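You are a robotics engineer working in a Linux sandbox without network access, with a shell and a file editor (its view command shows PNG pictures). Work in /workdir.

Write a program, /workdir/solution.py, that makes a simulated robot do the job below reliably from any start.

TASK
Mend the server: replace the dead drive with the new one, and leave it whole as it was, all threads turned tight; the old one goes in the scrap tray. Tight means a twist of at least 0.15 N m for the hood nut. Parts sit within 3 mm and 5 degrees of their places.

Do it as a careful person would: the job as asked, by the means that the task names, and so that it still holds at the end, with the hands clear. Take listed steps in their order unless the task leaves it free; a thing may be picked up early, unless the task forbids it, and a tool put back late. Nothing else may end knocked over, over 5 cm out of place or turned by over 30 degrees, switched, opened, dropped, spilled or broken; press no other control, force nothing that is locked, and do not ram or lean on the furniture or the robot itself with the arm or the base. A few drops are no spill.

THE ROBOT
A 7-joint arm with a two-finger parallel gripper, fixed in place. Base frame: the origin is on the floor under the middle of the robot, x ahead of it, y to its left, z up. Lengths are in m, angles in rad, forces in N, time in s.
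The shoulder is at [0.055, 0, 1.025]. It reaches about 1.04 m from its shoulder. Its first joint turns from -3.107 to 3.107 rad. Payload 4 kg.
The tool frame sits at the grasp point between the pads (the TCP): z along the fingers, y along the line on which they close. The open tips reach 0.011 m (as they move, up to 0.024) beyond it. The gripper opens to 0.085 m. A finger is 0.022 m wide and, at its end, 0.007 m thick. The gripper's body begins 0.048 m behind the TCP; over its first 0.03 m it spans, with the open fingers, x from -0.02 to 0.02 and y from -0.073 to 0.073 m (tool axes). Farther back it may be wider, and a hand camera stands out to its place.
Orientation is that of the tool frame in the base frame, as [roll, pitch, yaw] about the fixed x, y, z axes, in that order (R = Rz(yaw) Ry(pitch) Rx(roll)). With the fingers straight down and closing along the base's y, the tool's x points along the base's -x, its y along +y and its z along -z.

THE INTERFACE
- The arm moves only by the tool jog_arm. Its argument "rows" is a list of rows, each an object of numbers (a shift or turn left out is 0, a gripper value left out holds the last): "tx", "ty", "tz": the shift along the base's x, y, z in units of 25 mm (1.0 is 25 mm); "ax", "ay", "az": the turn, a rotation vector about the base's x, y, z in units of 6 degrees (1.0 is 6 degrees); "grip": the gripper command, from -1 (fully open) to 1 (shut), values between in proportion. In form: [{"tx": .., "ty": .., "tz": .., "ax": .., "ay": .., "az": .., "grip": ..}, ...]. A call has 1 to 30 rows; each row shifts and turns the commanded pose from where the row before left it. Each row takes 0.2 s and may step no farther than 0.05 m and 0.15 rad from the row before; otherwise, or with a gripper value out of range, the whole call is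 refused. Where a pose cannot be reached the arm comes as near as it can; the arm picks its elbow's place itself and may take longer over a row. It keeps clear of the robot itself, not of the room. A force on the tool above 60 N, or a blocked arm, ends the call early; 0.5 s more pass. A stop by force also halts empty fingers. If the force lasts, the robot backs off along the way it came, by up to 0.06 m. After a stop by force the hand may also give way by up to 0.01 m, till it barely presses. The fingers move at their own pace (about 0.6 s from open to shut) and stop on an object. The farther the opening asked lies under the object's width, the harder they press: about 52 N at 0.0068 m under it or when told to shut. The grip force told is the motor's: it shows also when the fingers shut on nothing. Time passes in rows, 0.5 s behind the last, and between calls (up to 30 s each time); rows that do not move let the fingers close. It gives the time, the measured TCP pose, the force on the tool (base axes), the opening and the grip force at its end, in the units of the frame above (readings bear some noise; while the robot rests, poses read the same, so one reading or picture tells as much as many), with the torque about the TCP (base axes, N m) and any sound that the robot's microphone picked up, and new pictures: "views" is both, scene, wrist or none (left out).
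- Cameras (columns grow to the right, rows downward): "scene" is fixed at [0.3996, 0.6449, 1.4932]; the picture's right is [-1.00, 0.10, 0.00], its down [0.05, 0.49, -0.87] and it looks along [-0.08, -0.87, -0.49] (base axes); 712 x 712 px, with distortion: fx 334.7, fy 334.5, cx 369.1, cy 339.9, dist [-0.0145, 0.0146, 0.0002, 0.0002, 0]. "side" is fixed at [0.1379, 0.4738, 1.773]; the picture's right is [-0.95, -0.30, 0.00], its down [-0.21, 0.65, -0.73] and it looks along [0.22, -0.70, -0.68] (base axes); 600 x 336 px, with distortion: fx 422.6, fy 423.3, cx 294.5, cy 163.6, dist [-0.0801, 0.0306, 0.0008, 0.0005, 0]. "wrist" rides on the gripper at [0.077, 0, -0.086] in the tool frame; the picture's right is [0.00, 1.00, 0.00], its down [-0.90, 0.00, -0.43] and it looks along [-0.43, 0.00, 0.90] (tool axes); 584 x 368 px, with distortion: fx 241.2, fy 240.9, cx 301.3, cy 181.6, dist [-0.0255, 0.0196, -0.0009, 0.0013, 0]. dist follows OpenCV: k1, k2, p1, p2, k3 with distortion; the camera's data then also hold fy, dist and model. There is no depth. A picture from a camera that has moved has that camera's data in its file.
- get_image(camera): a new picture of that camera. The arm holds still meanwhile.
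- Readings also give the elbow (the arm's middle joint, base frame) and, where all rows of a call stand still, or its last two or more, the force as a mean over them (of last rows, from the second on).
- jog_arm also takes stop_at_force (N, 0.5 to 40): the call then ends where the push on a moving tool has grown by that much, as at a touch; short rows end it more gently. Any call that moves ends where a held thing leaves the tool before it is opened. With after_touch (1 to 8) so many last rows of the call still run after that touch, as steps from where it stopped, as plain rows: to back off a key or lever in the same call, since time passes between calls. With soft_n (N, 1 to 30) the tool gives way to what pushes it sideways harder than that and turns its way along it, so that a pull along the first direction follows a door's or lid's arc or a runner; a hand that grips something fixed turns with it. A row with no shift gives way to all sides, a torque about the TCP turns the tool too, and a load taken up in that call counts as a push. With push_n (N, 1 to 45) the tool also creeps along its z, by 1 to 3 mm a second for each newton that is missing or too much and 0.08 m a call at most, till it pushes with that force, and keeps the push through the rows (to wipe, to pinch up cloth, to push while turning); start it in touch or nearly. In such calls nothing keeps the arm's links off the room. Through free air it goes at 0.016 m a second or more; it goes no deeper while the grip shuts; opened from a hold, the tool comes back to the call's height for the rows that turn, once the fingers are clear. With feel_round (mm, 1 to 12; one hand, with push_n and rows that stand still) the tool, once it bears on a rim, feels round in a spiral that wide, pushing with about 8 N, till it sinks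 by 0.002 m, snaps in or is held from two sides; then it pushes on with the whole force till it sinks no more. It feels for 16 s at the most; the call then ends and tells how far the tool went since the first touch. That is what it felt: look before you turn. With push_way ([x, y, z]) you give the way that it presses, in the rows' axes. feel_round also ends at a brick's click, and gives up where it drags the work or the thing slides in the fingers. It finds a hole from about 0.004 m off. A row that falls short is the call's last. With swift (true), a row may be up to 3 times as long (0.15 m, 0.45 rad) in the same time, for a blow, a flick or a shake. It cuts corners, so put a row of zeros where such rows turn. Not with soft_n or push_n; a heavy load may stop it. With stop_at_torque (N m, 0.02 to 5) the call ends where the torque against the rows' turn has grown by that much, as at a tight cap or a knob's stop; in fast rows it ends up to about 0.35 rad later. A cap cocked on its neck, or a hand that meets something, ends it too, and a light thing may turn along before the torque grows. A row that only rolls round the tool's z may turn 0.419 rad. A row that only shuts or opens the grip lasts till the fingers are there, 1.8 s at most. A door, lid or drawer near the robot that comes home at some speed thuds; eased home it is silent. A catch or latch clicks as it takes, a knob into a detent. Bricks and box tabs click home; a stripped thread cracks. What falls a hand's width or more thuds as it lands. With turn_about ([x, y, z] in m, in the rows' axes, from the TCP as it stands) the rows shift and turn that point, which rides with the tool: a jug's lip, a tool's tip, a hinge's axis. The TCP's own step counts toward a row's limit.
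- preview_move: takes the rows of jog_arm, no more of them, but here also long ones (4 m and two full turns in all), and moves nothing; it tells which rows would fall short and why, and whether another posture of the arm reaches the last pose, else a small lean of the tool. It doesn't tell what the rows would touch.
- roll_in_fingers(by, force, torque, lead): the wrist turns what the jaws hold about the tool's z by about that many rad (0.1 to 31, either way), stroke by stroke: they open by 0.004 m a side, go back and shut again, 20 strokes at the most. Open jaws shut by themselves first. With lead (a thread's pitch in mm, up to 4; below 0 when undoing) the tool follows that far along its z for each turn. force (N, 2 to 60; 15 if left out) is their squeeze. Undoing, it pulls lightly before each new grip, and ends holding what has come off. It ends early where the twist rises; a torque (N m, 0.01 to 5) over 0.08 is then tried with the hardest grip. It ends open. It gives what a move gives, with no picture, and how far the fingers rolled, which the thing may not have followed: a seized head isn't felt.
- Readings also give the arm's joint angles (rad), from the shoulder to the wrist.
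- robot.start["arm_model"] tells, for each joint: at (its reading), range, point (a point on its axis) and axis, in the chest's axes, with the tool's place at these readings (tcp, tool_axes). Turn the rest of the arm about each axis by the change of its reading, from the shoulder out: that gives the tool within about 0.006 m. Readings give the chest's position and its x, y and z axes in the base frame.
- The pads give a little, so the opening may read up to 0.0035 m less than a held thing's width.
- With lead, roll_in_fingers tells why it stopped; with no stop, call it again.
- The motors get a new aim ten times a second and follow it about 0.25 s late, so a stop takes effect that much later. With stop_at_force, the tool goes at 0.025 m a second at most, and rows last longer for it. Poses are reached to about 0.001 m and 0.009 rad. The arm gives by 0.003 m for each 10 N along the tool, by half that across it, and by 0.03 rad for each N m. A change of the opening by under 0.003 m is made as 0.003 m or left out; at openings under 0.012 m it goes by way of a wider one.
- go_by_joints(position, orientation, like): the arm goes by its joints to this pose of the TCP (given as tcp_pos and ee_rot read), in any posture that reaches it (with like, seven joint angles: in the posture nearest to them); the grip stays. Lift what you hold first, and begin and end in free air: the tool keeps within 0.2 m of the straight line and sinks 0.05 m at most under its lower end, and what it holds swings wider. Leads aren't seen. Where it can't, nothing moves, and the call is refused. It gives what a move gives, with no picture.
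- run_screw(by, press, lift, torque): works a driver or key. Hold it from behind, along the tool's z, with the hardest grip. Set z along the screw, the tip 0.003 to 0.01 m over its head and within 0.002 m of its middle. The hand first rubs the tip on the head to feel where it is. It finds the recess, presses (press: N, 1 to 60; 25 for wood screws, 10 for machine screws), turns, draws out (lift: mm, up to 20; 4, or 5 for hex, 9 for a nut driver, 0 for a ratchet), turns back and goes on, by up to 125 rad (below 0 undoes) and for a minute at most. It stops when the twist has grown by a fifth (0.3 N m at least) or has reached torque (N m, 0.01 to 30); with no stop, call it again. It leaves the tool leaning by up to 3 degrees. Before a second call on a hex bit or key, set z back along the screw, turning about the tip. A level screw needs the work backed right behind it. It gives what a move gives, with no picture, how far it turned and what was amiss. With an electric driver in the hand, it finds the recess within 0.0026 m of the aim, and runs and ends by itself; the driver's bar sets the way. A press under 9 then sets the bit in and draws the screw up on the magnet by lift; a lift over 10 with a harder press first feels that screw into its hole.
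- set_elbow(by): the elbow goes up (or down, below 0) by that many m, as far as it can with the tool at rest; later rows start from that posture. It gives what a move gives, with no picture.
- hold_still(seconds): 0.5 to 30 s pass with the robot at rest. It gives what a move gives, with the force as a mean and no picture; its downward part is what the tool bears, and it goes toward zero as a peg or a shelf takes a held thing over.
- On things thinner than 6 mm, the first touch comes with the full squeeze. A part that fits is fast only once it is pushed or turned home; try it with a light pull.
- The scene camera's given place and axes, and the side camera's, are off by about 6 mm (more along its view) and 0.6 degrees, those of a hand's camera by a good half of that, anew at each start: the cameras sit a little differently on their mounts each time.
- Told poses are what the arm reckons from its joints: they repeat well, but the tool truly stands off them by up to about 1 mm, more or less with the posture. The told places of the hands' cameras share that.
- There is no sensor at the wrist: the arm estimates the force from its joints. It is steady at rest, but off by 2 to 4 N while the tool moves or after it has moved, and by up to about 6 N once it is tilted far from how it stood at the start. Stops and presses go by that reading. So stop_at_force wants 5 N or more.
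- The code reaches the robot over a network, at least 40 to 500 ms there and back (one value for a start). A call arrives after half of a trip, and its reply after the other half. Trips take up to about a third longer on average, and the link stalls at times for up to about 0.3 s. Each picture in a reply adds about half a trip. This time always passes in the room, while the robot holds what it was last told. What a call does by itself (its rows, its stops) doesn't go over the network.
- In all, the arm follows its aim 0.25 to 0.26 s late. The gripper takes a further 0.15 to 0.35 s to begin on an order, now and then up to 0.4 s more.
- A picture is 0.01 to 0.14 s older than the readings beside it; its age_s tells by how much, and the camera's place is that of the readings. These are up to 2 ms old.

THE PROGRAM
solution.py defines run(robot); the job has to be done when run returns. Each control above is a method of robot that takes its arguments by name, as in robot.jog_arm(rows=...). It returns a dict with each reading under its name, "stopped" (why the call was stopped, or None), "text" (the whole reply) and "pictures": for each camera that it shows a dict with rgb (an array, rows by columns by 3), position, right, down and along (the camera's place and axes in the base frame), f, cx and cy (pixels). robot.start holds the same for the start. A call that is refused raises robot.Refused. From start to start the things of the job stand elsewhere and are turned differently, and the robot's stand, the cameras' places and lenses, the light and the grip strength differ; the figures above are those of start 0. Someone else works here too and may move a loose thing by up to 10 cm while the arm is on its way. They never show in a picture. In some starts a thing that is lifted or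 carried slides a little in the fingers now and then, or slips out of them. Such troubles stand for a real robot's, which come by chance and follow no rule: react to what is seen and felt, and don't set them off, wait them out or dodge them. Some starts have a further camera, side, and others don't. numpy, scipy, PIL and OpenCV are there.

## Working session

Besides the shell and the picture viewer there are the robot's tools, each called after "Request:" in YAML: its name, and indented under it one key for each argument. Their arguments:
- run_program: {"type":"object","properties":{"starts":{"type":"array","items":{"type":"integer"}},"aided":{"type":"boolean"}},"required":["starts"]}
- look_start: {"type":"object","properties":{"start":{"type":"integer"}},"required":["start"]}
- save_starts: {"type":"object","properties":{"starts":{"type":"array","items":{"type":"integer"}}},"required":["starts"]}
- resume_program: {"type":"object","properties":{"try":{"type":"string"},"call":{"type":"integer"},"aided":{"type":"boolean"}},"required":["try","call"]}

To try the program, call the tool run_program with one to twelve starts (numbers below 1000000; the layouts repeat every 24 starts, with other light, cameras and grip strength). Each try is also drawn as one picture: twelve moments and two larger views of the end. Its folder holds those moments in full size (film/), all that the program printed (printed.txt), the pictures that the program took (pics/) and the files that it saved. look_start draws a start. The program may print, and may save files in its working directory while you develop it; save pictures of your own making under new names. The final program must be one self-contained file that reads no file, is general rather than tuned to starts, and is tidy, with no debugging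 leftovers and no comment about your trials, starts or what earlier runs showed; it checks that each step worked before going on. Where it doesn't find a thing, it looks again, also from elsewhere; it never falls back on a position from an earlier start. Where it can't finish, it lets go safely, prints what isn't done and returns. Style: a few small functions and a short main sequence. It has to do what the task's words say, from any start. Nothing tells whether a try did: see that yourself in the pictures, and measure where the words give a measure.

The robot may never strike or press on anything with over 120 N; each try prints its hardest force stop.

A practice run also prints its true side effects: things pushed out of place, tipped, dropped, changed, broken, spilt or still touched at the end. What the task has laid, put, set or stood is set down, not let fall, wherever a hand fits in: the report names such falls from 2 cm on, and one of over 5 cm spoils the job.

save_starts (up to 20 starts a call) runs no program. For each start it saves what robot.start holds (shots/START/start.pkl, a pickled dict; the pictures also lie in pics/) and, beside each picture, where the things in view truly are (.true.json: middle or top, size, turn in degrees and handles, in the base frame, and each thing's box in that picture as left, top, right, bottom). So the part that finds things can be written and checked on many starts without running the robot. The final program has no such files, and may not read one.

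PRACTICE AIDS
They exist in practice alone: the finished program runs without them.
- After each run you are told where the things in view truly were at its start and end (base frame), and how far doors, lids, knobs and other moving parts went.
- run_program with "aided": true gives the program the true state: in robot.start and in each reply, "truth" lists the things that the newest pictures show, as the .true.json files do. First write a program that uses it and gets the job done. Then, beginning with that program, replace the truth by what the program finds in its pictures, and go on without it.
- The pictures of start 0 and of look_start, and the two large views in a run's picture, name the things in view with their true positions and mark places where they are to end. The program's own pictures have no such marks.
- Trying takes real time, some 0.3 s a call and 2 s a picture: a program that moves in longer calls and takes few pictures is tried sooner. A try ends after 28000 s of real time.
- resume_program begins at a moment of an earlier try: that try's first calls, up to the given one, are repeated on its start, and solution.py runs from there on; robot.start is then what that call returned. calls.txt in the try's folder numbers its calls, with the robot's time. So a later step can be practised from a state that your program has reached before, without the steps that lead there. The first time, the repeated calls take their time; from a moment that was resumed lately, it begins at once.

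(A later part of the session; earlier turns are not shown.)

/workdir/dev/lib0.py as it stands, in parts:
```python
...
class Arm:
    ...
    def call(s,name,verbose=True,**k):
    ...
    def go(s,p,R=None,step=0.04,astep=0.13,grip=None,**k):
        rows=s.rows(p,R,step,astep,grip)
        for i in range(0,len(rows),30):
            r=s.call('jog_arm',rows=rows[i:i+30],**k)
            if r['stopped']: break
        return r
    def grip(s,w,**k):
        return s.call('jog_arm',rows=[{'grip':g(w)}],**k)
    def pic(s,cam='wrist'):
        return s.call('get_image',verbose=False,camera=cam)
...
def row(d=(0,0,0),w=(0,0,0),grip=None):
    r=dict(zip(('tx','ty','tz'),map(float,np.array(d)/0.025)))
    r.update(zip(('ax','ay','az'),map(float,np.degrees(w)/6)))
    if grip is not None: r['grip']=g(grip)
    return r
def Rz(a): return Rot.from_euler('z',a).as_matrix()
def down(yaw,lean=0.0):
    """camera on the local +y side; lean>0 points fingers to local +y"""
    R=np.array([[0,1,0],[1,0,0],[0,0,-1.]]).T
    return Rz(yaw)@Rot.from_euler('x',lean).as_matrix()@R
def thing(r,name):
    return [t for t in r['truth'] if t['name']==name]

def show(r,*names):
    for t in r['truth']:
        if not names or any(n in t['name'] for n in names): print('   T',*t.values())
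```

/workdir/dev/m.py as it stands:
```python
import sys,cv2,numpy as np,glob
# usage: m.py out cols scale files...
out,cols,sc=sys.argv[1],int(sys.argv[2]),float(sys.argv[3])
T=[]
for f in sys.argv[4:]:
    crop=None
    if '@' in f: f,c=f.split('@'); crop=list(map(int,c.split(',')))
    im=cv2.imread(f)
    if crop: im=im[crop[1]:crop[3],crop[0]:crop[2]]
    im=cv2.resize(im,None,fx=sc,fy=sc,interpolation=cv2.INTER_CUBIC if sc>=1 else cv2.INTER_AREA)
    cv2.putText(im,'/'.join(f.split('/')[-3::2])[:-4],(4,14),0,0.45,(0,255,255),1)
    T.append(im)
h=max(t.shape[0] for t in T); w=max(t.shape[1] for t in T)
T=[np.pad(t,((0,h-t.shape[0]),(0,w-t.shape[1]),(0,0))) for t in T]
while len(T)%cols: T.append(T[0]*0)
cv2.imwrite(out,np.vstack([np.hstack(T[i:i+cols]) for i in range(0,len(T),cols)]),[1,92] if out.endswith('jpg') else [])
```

```bash
cd /workdir; head -32 runs/007_start0/printed.txt; ls runs/007_start0/pics/*wrist.png | tail -14;  python3 dev/m.py pics/a.jpg 3 1.1 $(ls runs/007_start0/pics/*wrist.png | tail -14 | sed '2d;5d')
```

```text
36 roll by=-12.0 lead=-0.8 force=15 t: 479.9 p[0.4913,-0.4349,0.9076] r[-3.138,0.005,2.199] F[-1.0,-1.6,-2.6] M[0.31,-0.02,-0.17] gap 0.022 gf 51.9 fingers rolled: -3.142 strokes: 2 stopped: it has come off its thread and is still held
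42 jog_ stop_at_force=6 t: 494.3 p[0.2276,-0.4671,0.7663] r[-3.142,-0.002,-0.943] F[0.3,-1.4,-0.1] M[0.22,0.01,0.01] gap 0.022 gf 51.4 stopped in row 11: force
48 jog_ stop_at_force=8 t: 504.2 p[0.4414,-0.4734,0.8977] r[3.141,-0.003,0.625] F[1.0,-2.0,-0.5] M[0.46,0.19,-0.15] gap 0.0356 gf 0.0
49 hold seconds=0.5 t: 505.4 p[0.4415,-0.4733,0.898] r[3.141,-0.003,0.625] F[0.9,-2.1,-0.7] M[0.48,0.17,-0.15] gap 0.0356 gf 0.1
50 jog_ t: 506.7 p[0.4413,-0.4733,0.8978] r[3.135,0.002,0.625] F[1.5,-0.9,-1.4] M[0.27,0.18,-0.15] gap 0.014 gf 51.8
52 jog_ stop_at_force=15 t: 511.1 p[0.4408,-0.4733,0.9802] r[-3.141,-0.003,0.625] F[0.0,-2.6,-3.1] M[0.39,0.07,-0.17] gap 0.014 gf 51.8
   T server case [0.441, -0.473, 0.811] [0.16, 0.1, 0.142] -144.0 0 [0.74, 0.882]
   T server hood [0.441, -0.473, 0.939] [0.16, 0.1, 0.067] -144.0 0 [0.905, 0.973]
   T hood nut [0.228, -0.467, 0.746] [0.022, 0.022, 0.013] -146.0 0 [0.74, 0.753]
   T hood nut [0.289, -0.484, 0.746] [0.022, 0.022, 0.013] -151.0 0 [0.74, 0.753]
54 hold seconds=0.5 t: 512.7 p[0.4407,-0.4734,0.98] r[-3.141,-0.003,0.625] F[-0.1,-2.7,-3.0] M[0.43,0.07,-0.18] gap 0.014 gf 51.3
57 jog_ stop_at_force=6 t: 521.2 p[0.1,-0.6842,0.8147] r[3.14,0.0,0.627] F[-0.2,-0.7,-1.0] M[0.2,-0.11,-0.09] gap 0.014 gf 51.7 stopped in row 12: force
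58 jog_ t: 522.9 p[0.0998,-0.6833,0.8148] r[3.14,0.0,0.627] F[0.1,-1.2,-1.1] M[0.17,0.06,-0.1] gap 0.05 gf 0.1
   T server hood [0.1, -0.684, 0.774] [0.16, 0.1, 0.067] -144.0 0 [0.74, 0.807]
   T hood nut [0.228, -0.467, 0.746] [0.022, 0.022, 0.013] -146.0 0 [0.74, 0.753]
   T hood nut [0.289, -0.484, 0.746] [0.022, 0.022, 0.013] -151.0 0 [0.74, 0.753]
   T server case [0.441, -0.473, 0.811] [0.16, 0.1, 0.142] -144.0 0 [0.74, 0.882]
   T server drive [0.47, -0.452, 0.81] [0.015, 0.072, 0.115] -144.0 0 [0.752, 0.867]
   T server drive [0.451, -0.466, 0.81] [0.015, 0.072, 0.115] -144.0 0 [0.752, 0.867]
   T server drive [0.412, -0.494, 0.81] [0.015, 0.072, 0.115] -144.0 0 [0.752, 0.867]
   T new drive [0.247, -0.601, 0.801] [0.015, 0.072, 0.115] -135.0 0 [0.744, 0.859]
   T dead drive [0.431, -0.48, 0.81] [0.015, 0.072, 0.115] -144.0 0 [0.752, 0.867]
   T spare drive tray [0.247, -0.601, 0.752] [0.09, 0.12, 0.024] -135.0 0 [0.74, 0.764]
72 jog_ t: 538.9 p[0.431,-0.4801,0.9004] r[3.138,-0.001,-0.944] F[-0.4,-1.4,-0.4] M[0.19,0.0,-0.13] gap 0.0216 gf 0.0
74 jog_ t: 540.2 p[0.4311,-0.48,0.8996] r[3.138,-0.001,-0.944] F[-0.2,-1.9,-0.7] M[0.31,0.0,-0.09] gap 0.0216 gf 0.1
75 jog_ stop_at_force=6 t: 542.4 p[0.4317,-0.4801,0.8883] r[3.14,0.0,-0.944] F[0.4,-1.8,-2.5] M[0.27,0.15,-0.12] gap 0.0211 gf 0.0 stopped in row 8: force
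77 jog_ t: 544.1 p[0.4321,-0.4802,0.8898] r[3.138,-0.001,-0.944] F[0.6,-1.7,1.8] M[0.29,0.18,-0.05] gap 0.0 gf 41.7
79 jog_ t: 545.8 p[0.4311,-0.4796,0.8905] r[3.138,-0.001,-0.944] F[1.3,-1.6,-1.4] M[0.3,0.33,-0.09] gap 0.0 gf 36.8 stopped in row 2: the held thing left the tool; the commanded pose is now the measured one
   T server case [0.441, -0.473, 0.811] [0.16, 0.1, 0.142] -144.0 0 [0.74, 0.882]
   T dead drive [0.431, -0.48, 0.81] [0.015, 0.072, 0.115] -144.0 0 [0.752, 0.867]
81 jog_ t: 547.3 p[0.4313,-0.4796,0.8928] r[3.138,-0.001,-0.944] F[0.7,-0.6,-2.5] M[0.19,0.15,-0.14] gap 0.0 gf 37.0
   T server case [0.441, -0.473, 0.811] [0.16, 0.1, 0.142] -144.0 0 [0.74, 0.882]
runs/007_start0/pics/059_wrist.png
runs/007_start0/pics/061_wrist.png
runs/007_start0/pics/065_wrist.png
runs/007_start0/pics/068_wrist.png
runs/007_start0/pics/074_wrist.png
runs/007_start0/pics/076_wrist.png
runs/007_start0/pics/078_wrist.png
runs/007_start0/pics/080_wrist.png
runs/007_start0/pics/082_wrist.png
runs/007_start0/pics/084_wrist.png
runs/007_start0/pics/086_wrist.png
runs/007_start0/pics/089_wrist.png
runs/007_start0/pics/092_wrist.png
runs/007_start0/pics/094_wrist.png
```

View /workdir/pics/a.jpg

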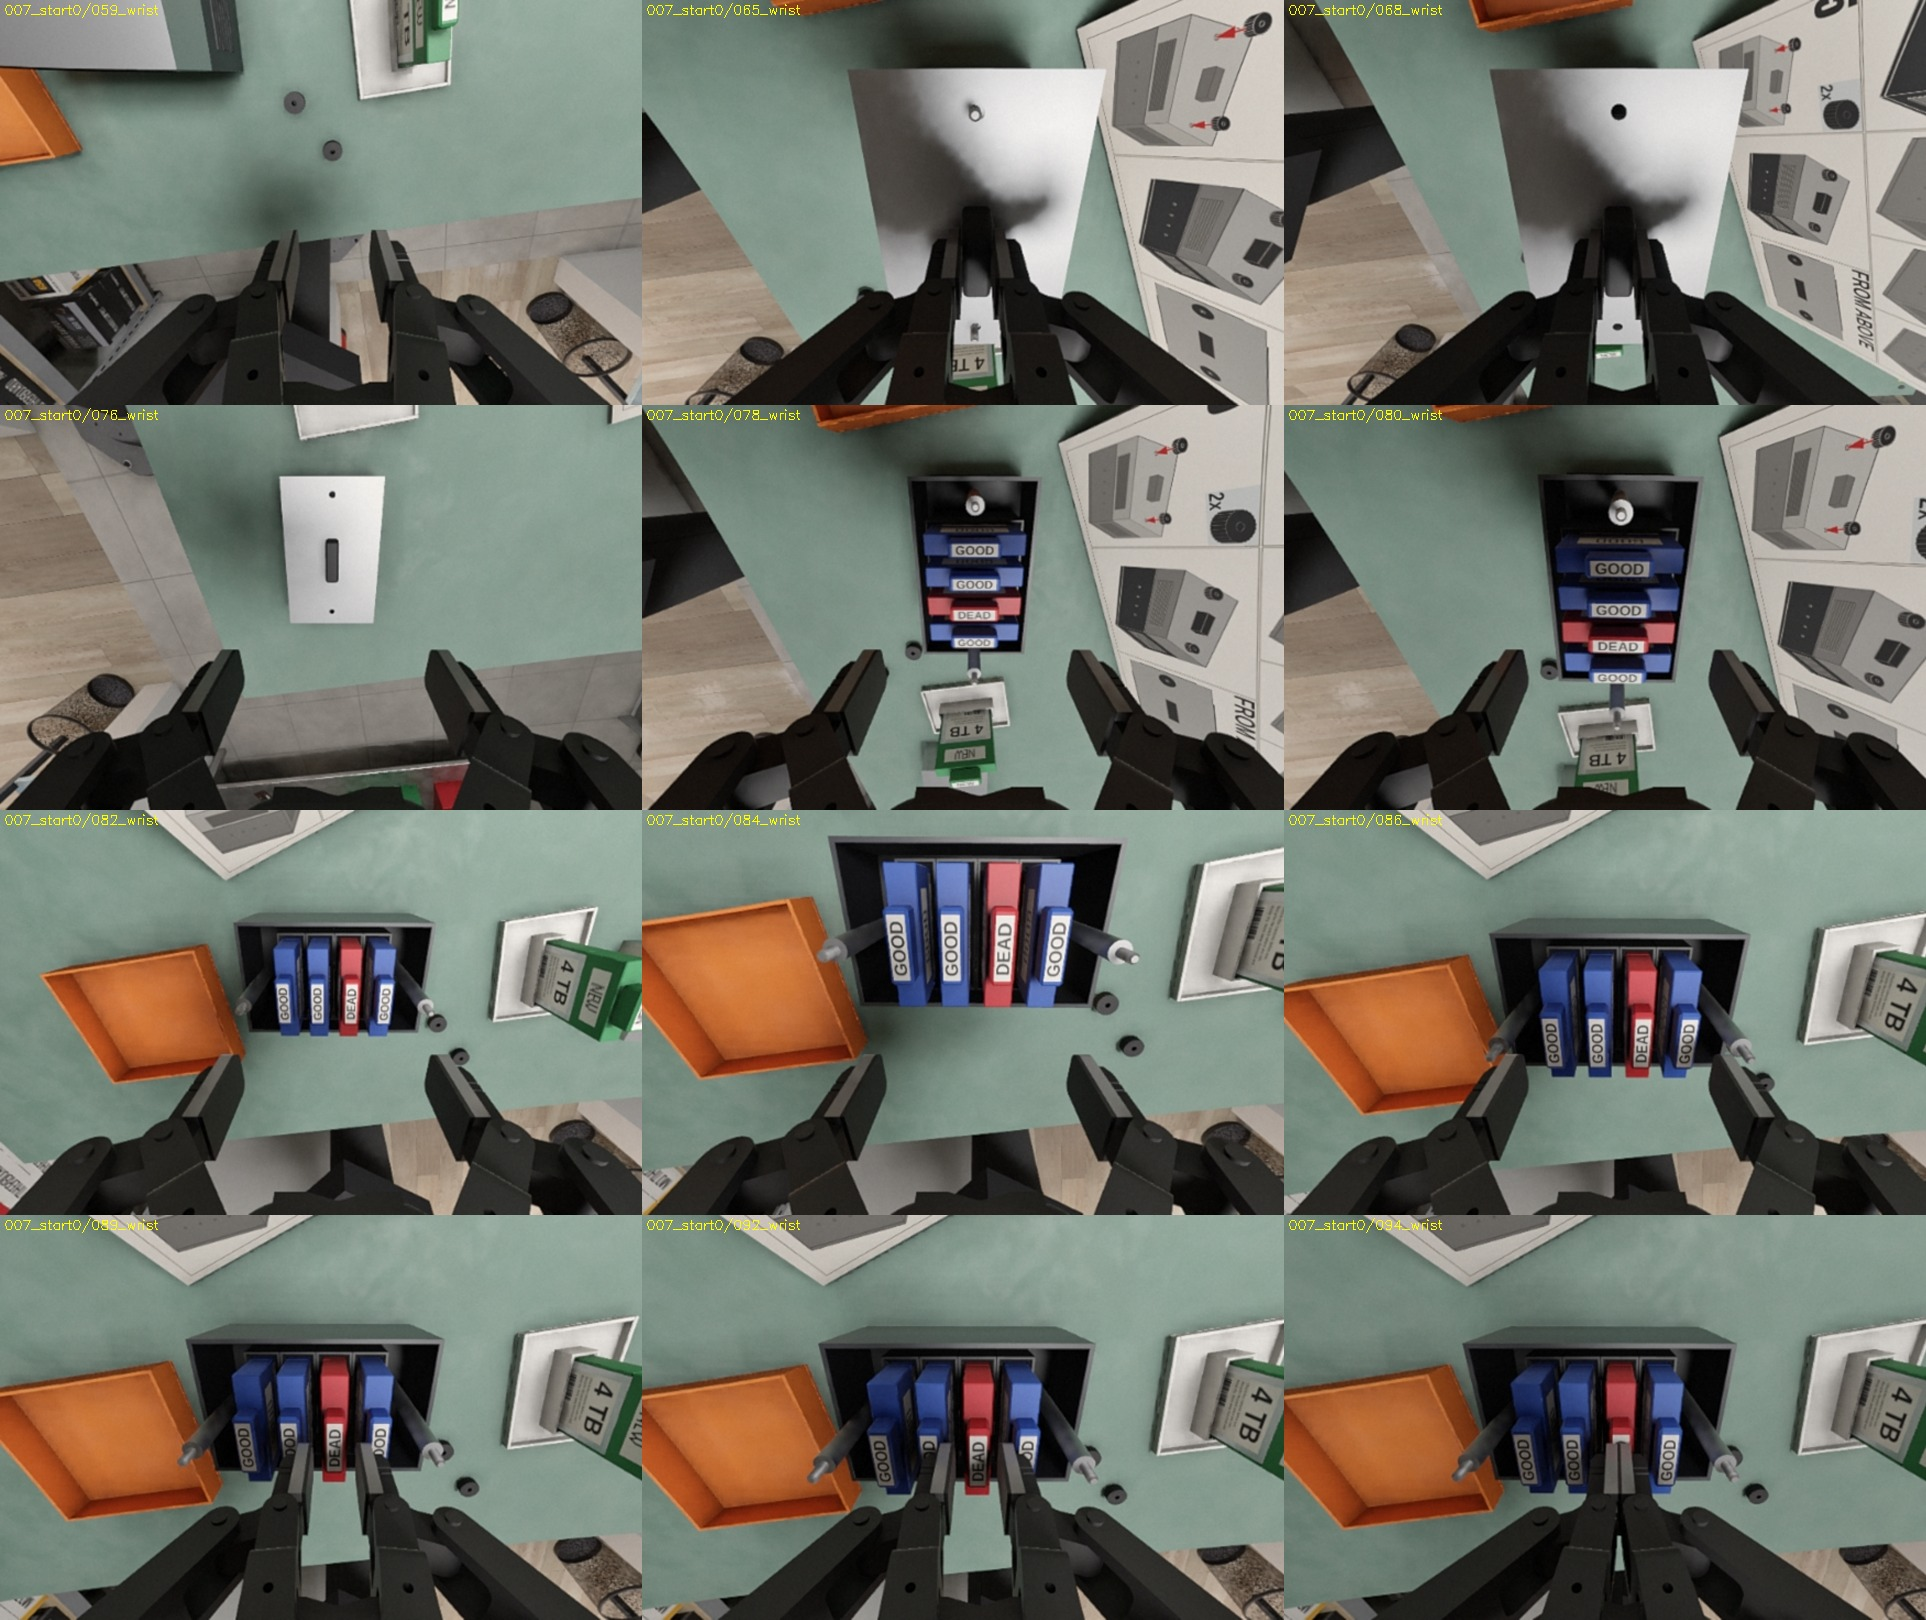

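```bash
cd /workdir && sed -n 60,66p runs/007_start0/calls.txt; cat > dev/e6.py <<'E'
def run(robot):
    a=Arm(robot); a.n=65
    a.call('hold_still',seconds=0.5)
    C=np.array([0.441,-0.4728,0]); yaw=np.radians(-144)
    L=lambda x,y,z: C+Rz(yaw)@np.array([x,y,z])
    q=dict(verbose=False); R=down(yaw+np.pi/2)
    a.go(L(0.012,0,0.90),R,**q)
    a.go(L(0.012,0,0.845),R,step=0.005,stop_at_force=8); a.pic()
    a.grip(0); a.pic()
    for i in range(6):
        r=a.call('jog_arm',rows=[row((0,0,0.001))]*2,views='wrist'); show(r,'dead','case')
    r=a.go(L(0.012,0,0.98),R,step=0.005,stop_at_force=15); show(a.pic(),'dead','case')
    assert not r['stopped']
    T=np.array([0.573,-0.29,0]); RT=down(np.radians(-135+90))
    a.go(T+[0,0,0.98],RT,**q)
    a.go(T+[0,0,0.85],RT,**q); a.pic()
    a.go(T+[0,0,0.83],RT,step=0.002,stop_at_force=6)
    a.grip(0.085,**q)
    a.go(T+[0,0,0.98],RT,**q); show(a.pic(),'dead')
    N=np.array([0.2475,-0.601,0])
    a.go(N+[0,0,0.98],RT,**q);a.pic()
    a.go(N+[0,0,0.90],RT,**q);a.pic()
    a.go(N+[0,0,0.837],RT,step=0.005,stop_at_force=8)
    a.grip(0); a.pic()
    a.go(N+[0,0,0.98],RT,step=0.005,stop_at_force=15); show(a.pic(),'new','spare')
    a.go(L(0.012,0,0.98),R); show(a.pic(),'new')
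    a.go(L(0.012,0,0.93),R,step=0.005,stop_at_force=6); show(a.pic(),'new')
    a.go(L(0.012,0,0.84),R,step=0.003,stop_at_force=6); show(a.pic(),'new')
    for i in range(4):
        r=a.call('jog_arm',rows=[row((0,0,-0.001))]*2,views='wrist'); show(r,'new')
E
cat dev/lib0.py dev/e6.py > solution.py
```

```text
60 525.2 s jog_arm
61 525.4 s get_image
62 528.7 s jog_arm
63 529.0 s get_image
64 530.2 s jog_arm
65 530.5 s get_image
66 533.9 s jog_arm
```

Request:
resume_program:
  try: "007_start0"
  call: 65
  aided: true

```text
start 0: the program ran to its end; ended at 599 s after 40 calls; force stops 0; side effects: array new is still touched; picture: runs/008_start0/film.png
truly, at the start (base frame, m): server case middle [0.441, -0.473, 0.811], turned -144.0 degrees; server hood middle [0.441, -0.473, 0.856], turned -144.0 degrees; new drive middle [0.247, -0.601, 0.801], turned -135.0 degrees; hood nut middle [0.493, -0.435, 0.878], turned -144.0 degrees; hood nut middle [0.389, -0.51, 0.878], turned -144.0 degrees; scrap tray top [0.573, -0.29, 0.744], turned -135.0 degrees
truly, at the end (base frame, m): server case middle [0.441, -0.473, 0.811], turned -144.0 degrees; server hood middle [0.1, -0.684, 0.774], turned -144.0 degrees; server drive middle [0.47, -0.452, 0.81], turned -144.0 degrees; server drive middle [0.451, -0.466, 0.81], turned -144.0 degrees; server drive middle [0.412, -0.494, 0.81], turned -144.0 degrees; new drive middle [0.432, -0.48, 0.811], turned -144.0 degrees; hood nut middle [0.228, -0.467, 0.746], turned -146.0 degrees; hood nut middle [0.289, -0.484, 0.746], turned -151.0 degrees; dead drive middle [0.574, -0.289, 0.802], turned -135.0 degrees; scrap tray top [0.573, -0.29, 0.744], turned -135.0 degrees; spare drive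 tray middle [0.248, -0.601, 0.752], turned -135.0 degrees; server leaflet middle [0.556, -0.704, 0.873], turned -120.0 degrees; scrap tray middle [0.573, -0.29, 0.757], turned -135.0 degrees
,-0.21] gap 0.072 gf 52.2
   T server case [0.441, -0.473, 0.811] [0.16, 0.1, 0.142] -144.0 0 [0.74, 0.882]
   T dead drive [0.432, -0.48, 0.946] [0.015, 0.072, 0.115] -144.0 0 [0.889, 1.004]
83 jog_ stop_at_force=6 t: 559.2 p[0.5728,-0.2896,0.8371] r[3.138,0.0,0.789] F[-0.5,-3.1,-4.3] M[0.47,-0.03,-0.18] gap 0.072 gf 51.0 stopped in row 10: force
   T dead drive [0.574, -0.289, 0.802] [0.015, 0.072, 0.115] -135.0 0 [0.744, 0.859]
91 jog_ stop_at_force=8 t: 572.4 p[0.2472,-0.6008,0.8375] r[-3.138,0.0,0.787] F[-0.1,-2.1,-1.8] M[0.4,0.03,-0.08] gap 0.0853 gf 0.0
92 jog_ t: 574.3 p[0.2475,-0.6006,0.8374] r[-3.14,-0.002,0.785] F[-0.4,-2.9,-2.5] M[0.31,-0.01,0.04] gap 0.072 gf 51.4
94 jog_ stop_at_force=15 t: 581.1 p[0.2479,-0.6007,0.9802] r[3.138,0.004,0.786] F[1.1,-0.7,-2.4] M[0.12,0.09,-0.08] gap 0.072 gf 51.3
   T new drive [0.248, -0.602, 0.944] [0.015, 0.072, 0.115] -135.0 0 [0.886, 1.002]
   T spare drive tray [0.248, -0.601, 0.752] [0.09, 0.12, 0.024] -135.0 0 [0.74, 0.764]
96 jog_ t: 583.4 p[0.4305,-0.4805,0.9794] r[3.14,-0.005,0.628] F[-0.3,-3.0,-3.3] M[0.44,0.02,-0.13] gap 0.072 gf 51.3
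   T new drive [0.431, -0.48, 0.943] [0.015, 0.072, 0.115] -144.0 0 [0.886, 1.001]
98 jog_ stop_at_force=6 t: 586.5 p[0.4319,-0.4795,0.9296] r[-3.136,0.002,0.628] F[-0.5,-0.7,-2.8] M[0.1,0.05,-0.1] gap 0.072 gf 51.9
   T new drive [0.432, -0.479, 0.894] [0.015, 0.072, 0.115] -144.0 0 [0.837, 0.952]
100 jog_ stop_at_force=6 t: 593.5 p[0.4315,-0.4798,0.8468] r[-3.14,-0.002,0.628] F[-1.9,-2.5,-0.9] M[0.52,0.01,-0.06] gap 0.072 gf 50.9 stopped in row 30: force
   T new drive [0.432, -0.48, 0.811] [0.015, 0.072, 0.115] -144.0 0 [0.753, 0.868]
102 jog_ views=wrist t: 595.1 p[0.431,-0.479,0.8468] r[3.133,0.0,0.628] F[-2.7,-0.2,1.5] M[0.46,0.11,-0.02] gap 0.072 gf 51.7
   T new drive [0.432, -0.479, 0.811] [0.015, 0.072, 0.115] -144.0 1 [0.753, 0.869]
103 jog_ views=wrist t: 596.3 p[0.4314,-0.4794,0.8468] r[3.138,0.002,0.628] F[-1.9,-1.1,4.2] M[0.41,0.16,-0.05] gap 0.072 gf 51.7
   T new drive [0.432, -0.48, 0.811] [0.015, 0.072, 0.115] -144.0 0 [0.753, 0.868]
104 jog_ views=wrist t: 597.6 p[0.4315,-0.4795,0.8467] r[3.14,0.002,0.628] F[-2.1,-0.4,6.9] M[0.53,0.21,-0.04] gap 0.072 gf 51.7
   T new drive [0.432, -0.48, 0.811] [0.015, 0.072, 0.115] -144.0 0 [0.753, 0.868]
105 jog_ views=wrist t: 598.8 p[0.4315,-0.4795,0.8467] r[3.14,0.002,0.628] F[-2.9,0.5,9.9] M[0.56,0.23,-0.03] gap 0.072 gf 51.7
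   T new drive [0.432, -0.48, 0.811] [0.015, 0.072, 0.115] -144.0 0 [0.753, 0.868]
```

```bash
cd /workdir; head -28 runs/008_start0/printed.txt; ls runs/008_start0/pics/*wrist.png | tail -22 | xargs -n1 basename | xargs
```

```text
66 hold seconds=0.5 t: 531.8 p[0.4407,-0.4728,0.9104] r[-3.133,0.0,0.635] F[1.6,-1.0,-1.4] M[0.07,0.27,-0.12] gap 0.0853 gf 0.0
68 jog_ stop_at_force=8 t: 535.9 p[0.4308,-0.4802,0.8442] r[3.138,0.0,0.627] F[1.4,-0.7,-0.6] M[0.23,0.3,-0.06] gap 0.0853 gf 0.0
70 jog_ t: 538.3 p[0.4306,-0.4798,0.845] r[3.14,0.0,0.627] F[0.9,-0.5,-1.1] M[0.14,0.2,-0.2] gap 0.072 gf 51.6
72 jog_ views=wrist t: 539.8 p[0.4306,-0.4798,0.845] r[3.14,0.0,0.627] F[1.3,-1.1,-3.0] M[0.07,0.21,-0.19] gap 0.072 gf 50.4
   T server case [0.441, -0.473, 0.811] [0.16, 0.1, 0.142] -144.0 0 [0.74, 0.882]
   T dead drive [0.431, -0.48, 0.81] [0.015, 0.072, 0.115] -144.0 0 [0.752, 0.867]
73 jog_ views=wrist t: 541.0 p[0.4306,-0.4798,0.845] r[3.14,0.0,0.627] F[1.8,-1.5,-8.3] M[0.05,0.19,-0.21] gap 0.072 gf 51.4
   T server case [0.441, -0.473, 0.811] [0.16, 0.1, 0.142] -144.0 0 [0.74, 0.882]
   T dead drive [0.431, -0.48, 0.81] [0.015, 0.072, 0.115] -144.0 0 [0.752, 0.867]
74 jog_ views=wrist t: 542.2 p[0.4306,-0.4798,0.845] r[3.14,0.0,0.627] F[2.0,-1.7,-13.5] M[0.05,0.17,-0.19] gap 0.072 gf 52.1
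   T server case [0.441, -0.473, 0.811] [0.16, 0.1, 0.142] -144.0 0 [0.74, 0.882]
   T dead drive [0.431, -0.48, 0.81] [0.015, 0.072, 0.115] -144.0 0 [0.752, 0.867]
75 jog_ views=wrist t: 543.5 p[0.4313,-0.4802,0.8531] r[3.14,0.0,0.627] F[-1.5,0.7,-2.2] M[0.28,0.1,-0.12] gap 0.072 gf 51.2 heard: pop
   T server case [0.441, -0.473, 0.811] [0.16, 0.1, 0.142] -144.0 0 [0.74, 0.882]
   T dead drive [0.432, -0.48, 0.818] [0.015, 0.072, 0.115] -144.0 0 [0.76, 0.875]
76 jog_ views=wrist t: 544.8 p[0.4314,-0.4801,0.8536] r[-3.141,0.0,0.627] F[-0.5,-1.3,-3.2] M[0.18,0.01,-0.1] gap 0.072 gf 51.5
   T server case [0.441, -0.473, 0.811] [0.16, 0.1, 0.142] -144.0 0 [0.74, 0.882]
   T dead drive [0.432, -0.48, 0.818] [0.015, 0.072, 0.115] -144.0 0 [0.76, 0.876]
77 jog_ views=wrist t: 546.0 p[0.4314,-0.4801,0.8559] r[3.14,0.0,0.627] F[-0.4,-1.2,-2.1] M[0.17,0.0,-0.35] gap 0.072 gf 51.6
   T server case [0.441, -0.473, 0.811] [0.16, 0.1, 0.142] -144.0 0 [0.74, 0.882]
   T dead drive [0.432, -0.48, 0.82] [0.015, 0.072, 0.115] -144.0 0 [0.763, 0.878]
78 jog_ stop_at_force=15 t: 551.9 p[0.4312,-0.4801,0.9819] r[3.14,0.0,0.627] F[-0.3,0.4,-3.9] M[0.04,-0.01,-0.21] gap 0.072 gf 52.2
   T server case [0.441, -0.473, 0.811] [0.16, 0.1, 0.142] -144.0 0 [0.74, 0.882]
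   T dead drive [0.432, -0.48, 0.946] [0.015, 0.072, 0.115] -144.0 0 [0.889, 1.004]
83 jog_ stop_at_force=6 t: 559.2 p[0.5728,-0.2896,0.8371] r[3.138,0.0,0.789] F[-0.5,-3.1,-4.3] M[0.47,-0.03,-0.18] gap 0.072 gf 51.0 stopped in row 10: force
   T dead drive [0.574, -0.289, 0.802] [0.015, 0.072, 0.115] -135.0 0 [0.744, 0.859]
91 jog_ stop_at_force=8 t: 572.4 p[0.2472,-0.6008,0.8375] r[-3.138,0.0,0.787] F[-0.1,-2.1,-1.8] M[0.4,0.03,-0.08] gap 0.0853 gf 0.0
92 jog_ t: 574.3 p[0.2475,-0.6006,0.8374] r[-3.14,-0.002,0.785] F[-0.4,-2.9,-2.5] M[0.31,-0.01,0.04] gap 0.072 gf 51.4
086_wrist.png 089_wrist.png 090_wrist.png 091_wrist.png 092_wrist.png 093_wrist.png 094_wrist.png 095_wrist.png 097_wrist.png 100_wrist.png 104_wrist.png 106_wrist.png 109_wrist.png 112_wrist.png 114_wrist.png 116_wrist.png 118_wrist.png 120_wrist.png 121_wrist.png 122_wrist.png 123_wrist.png 125_wrist.png
```

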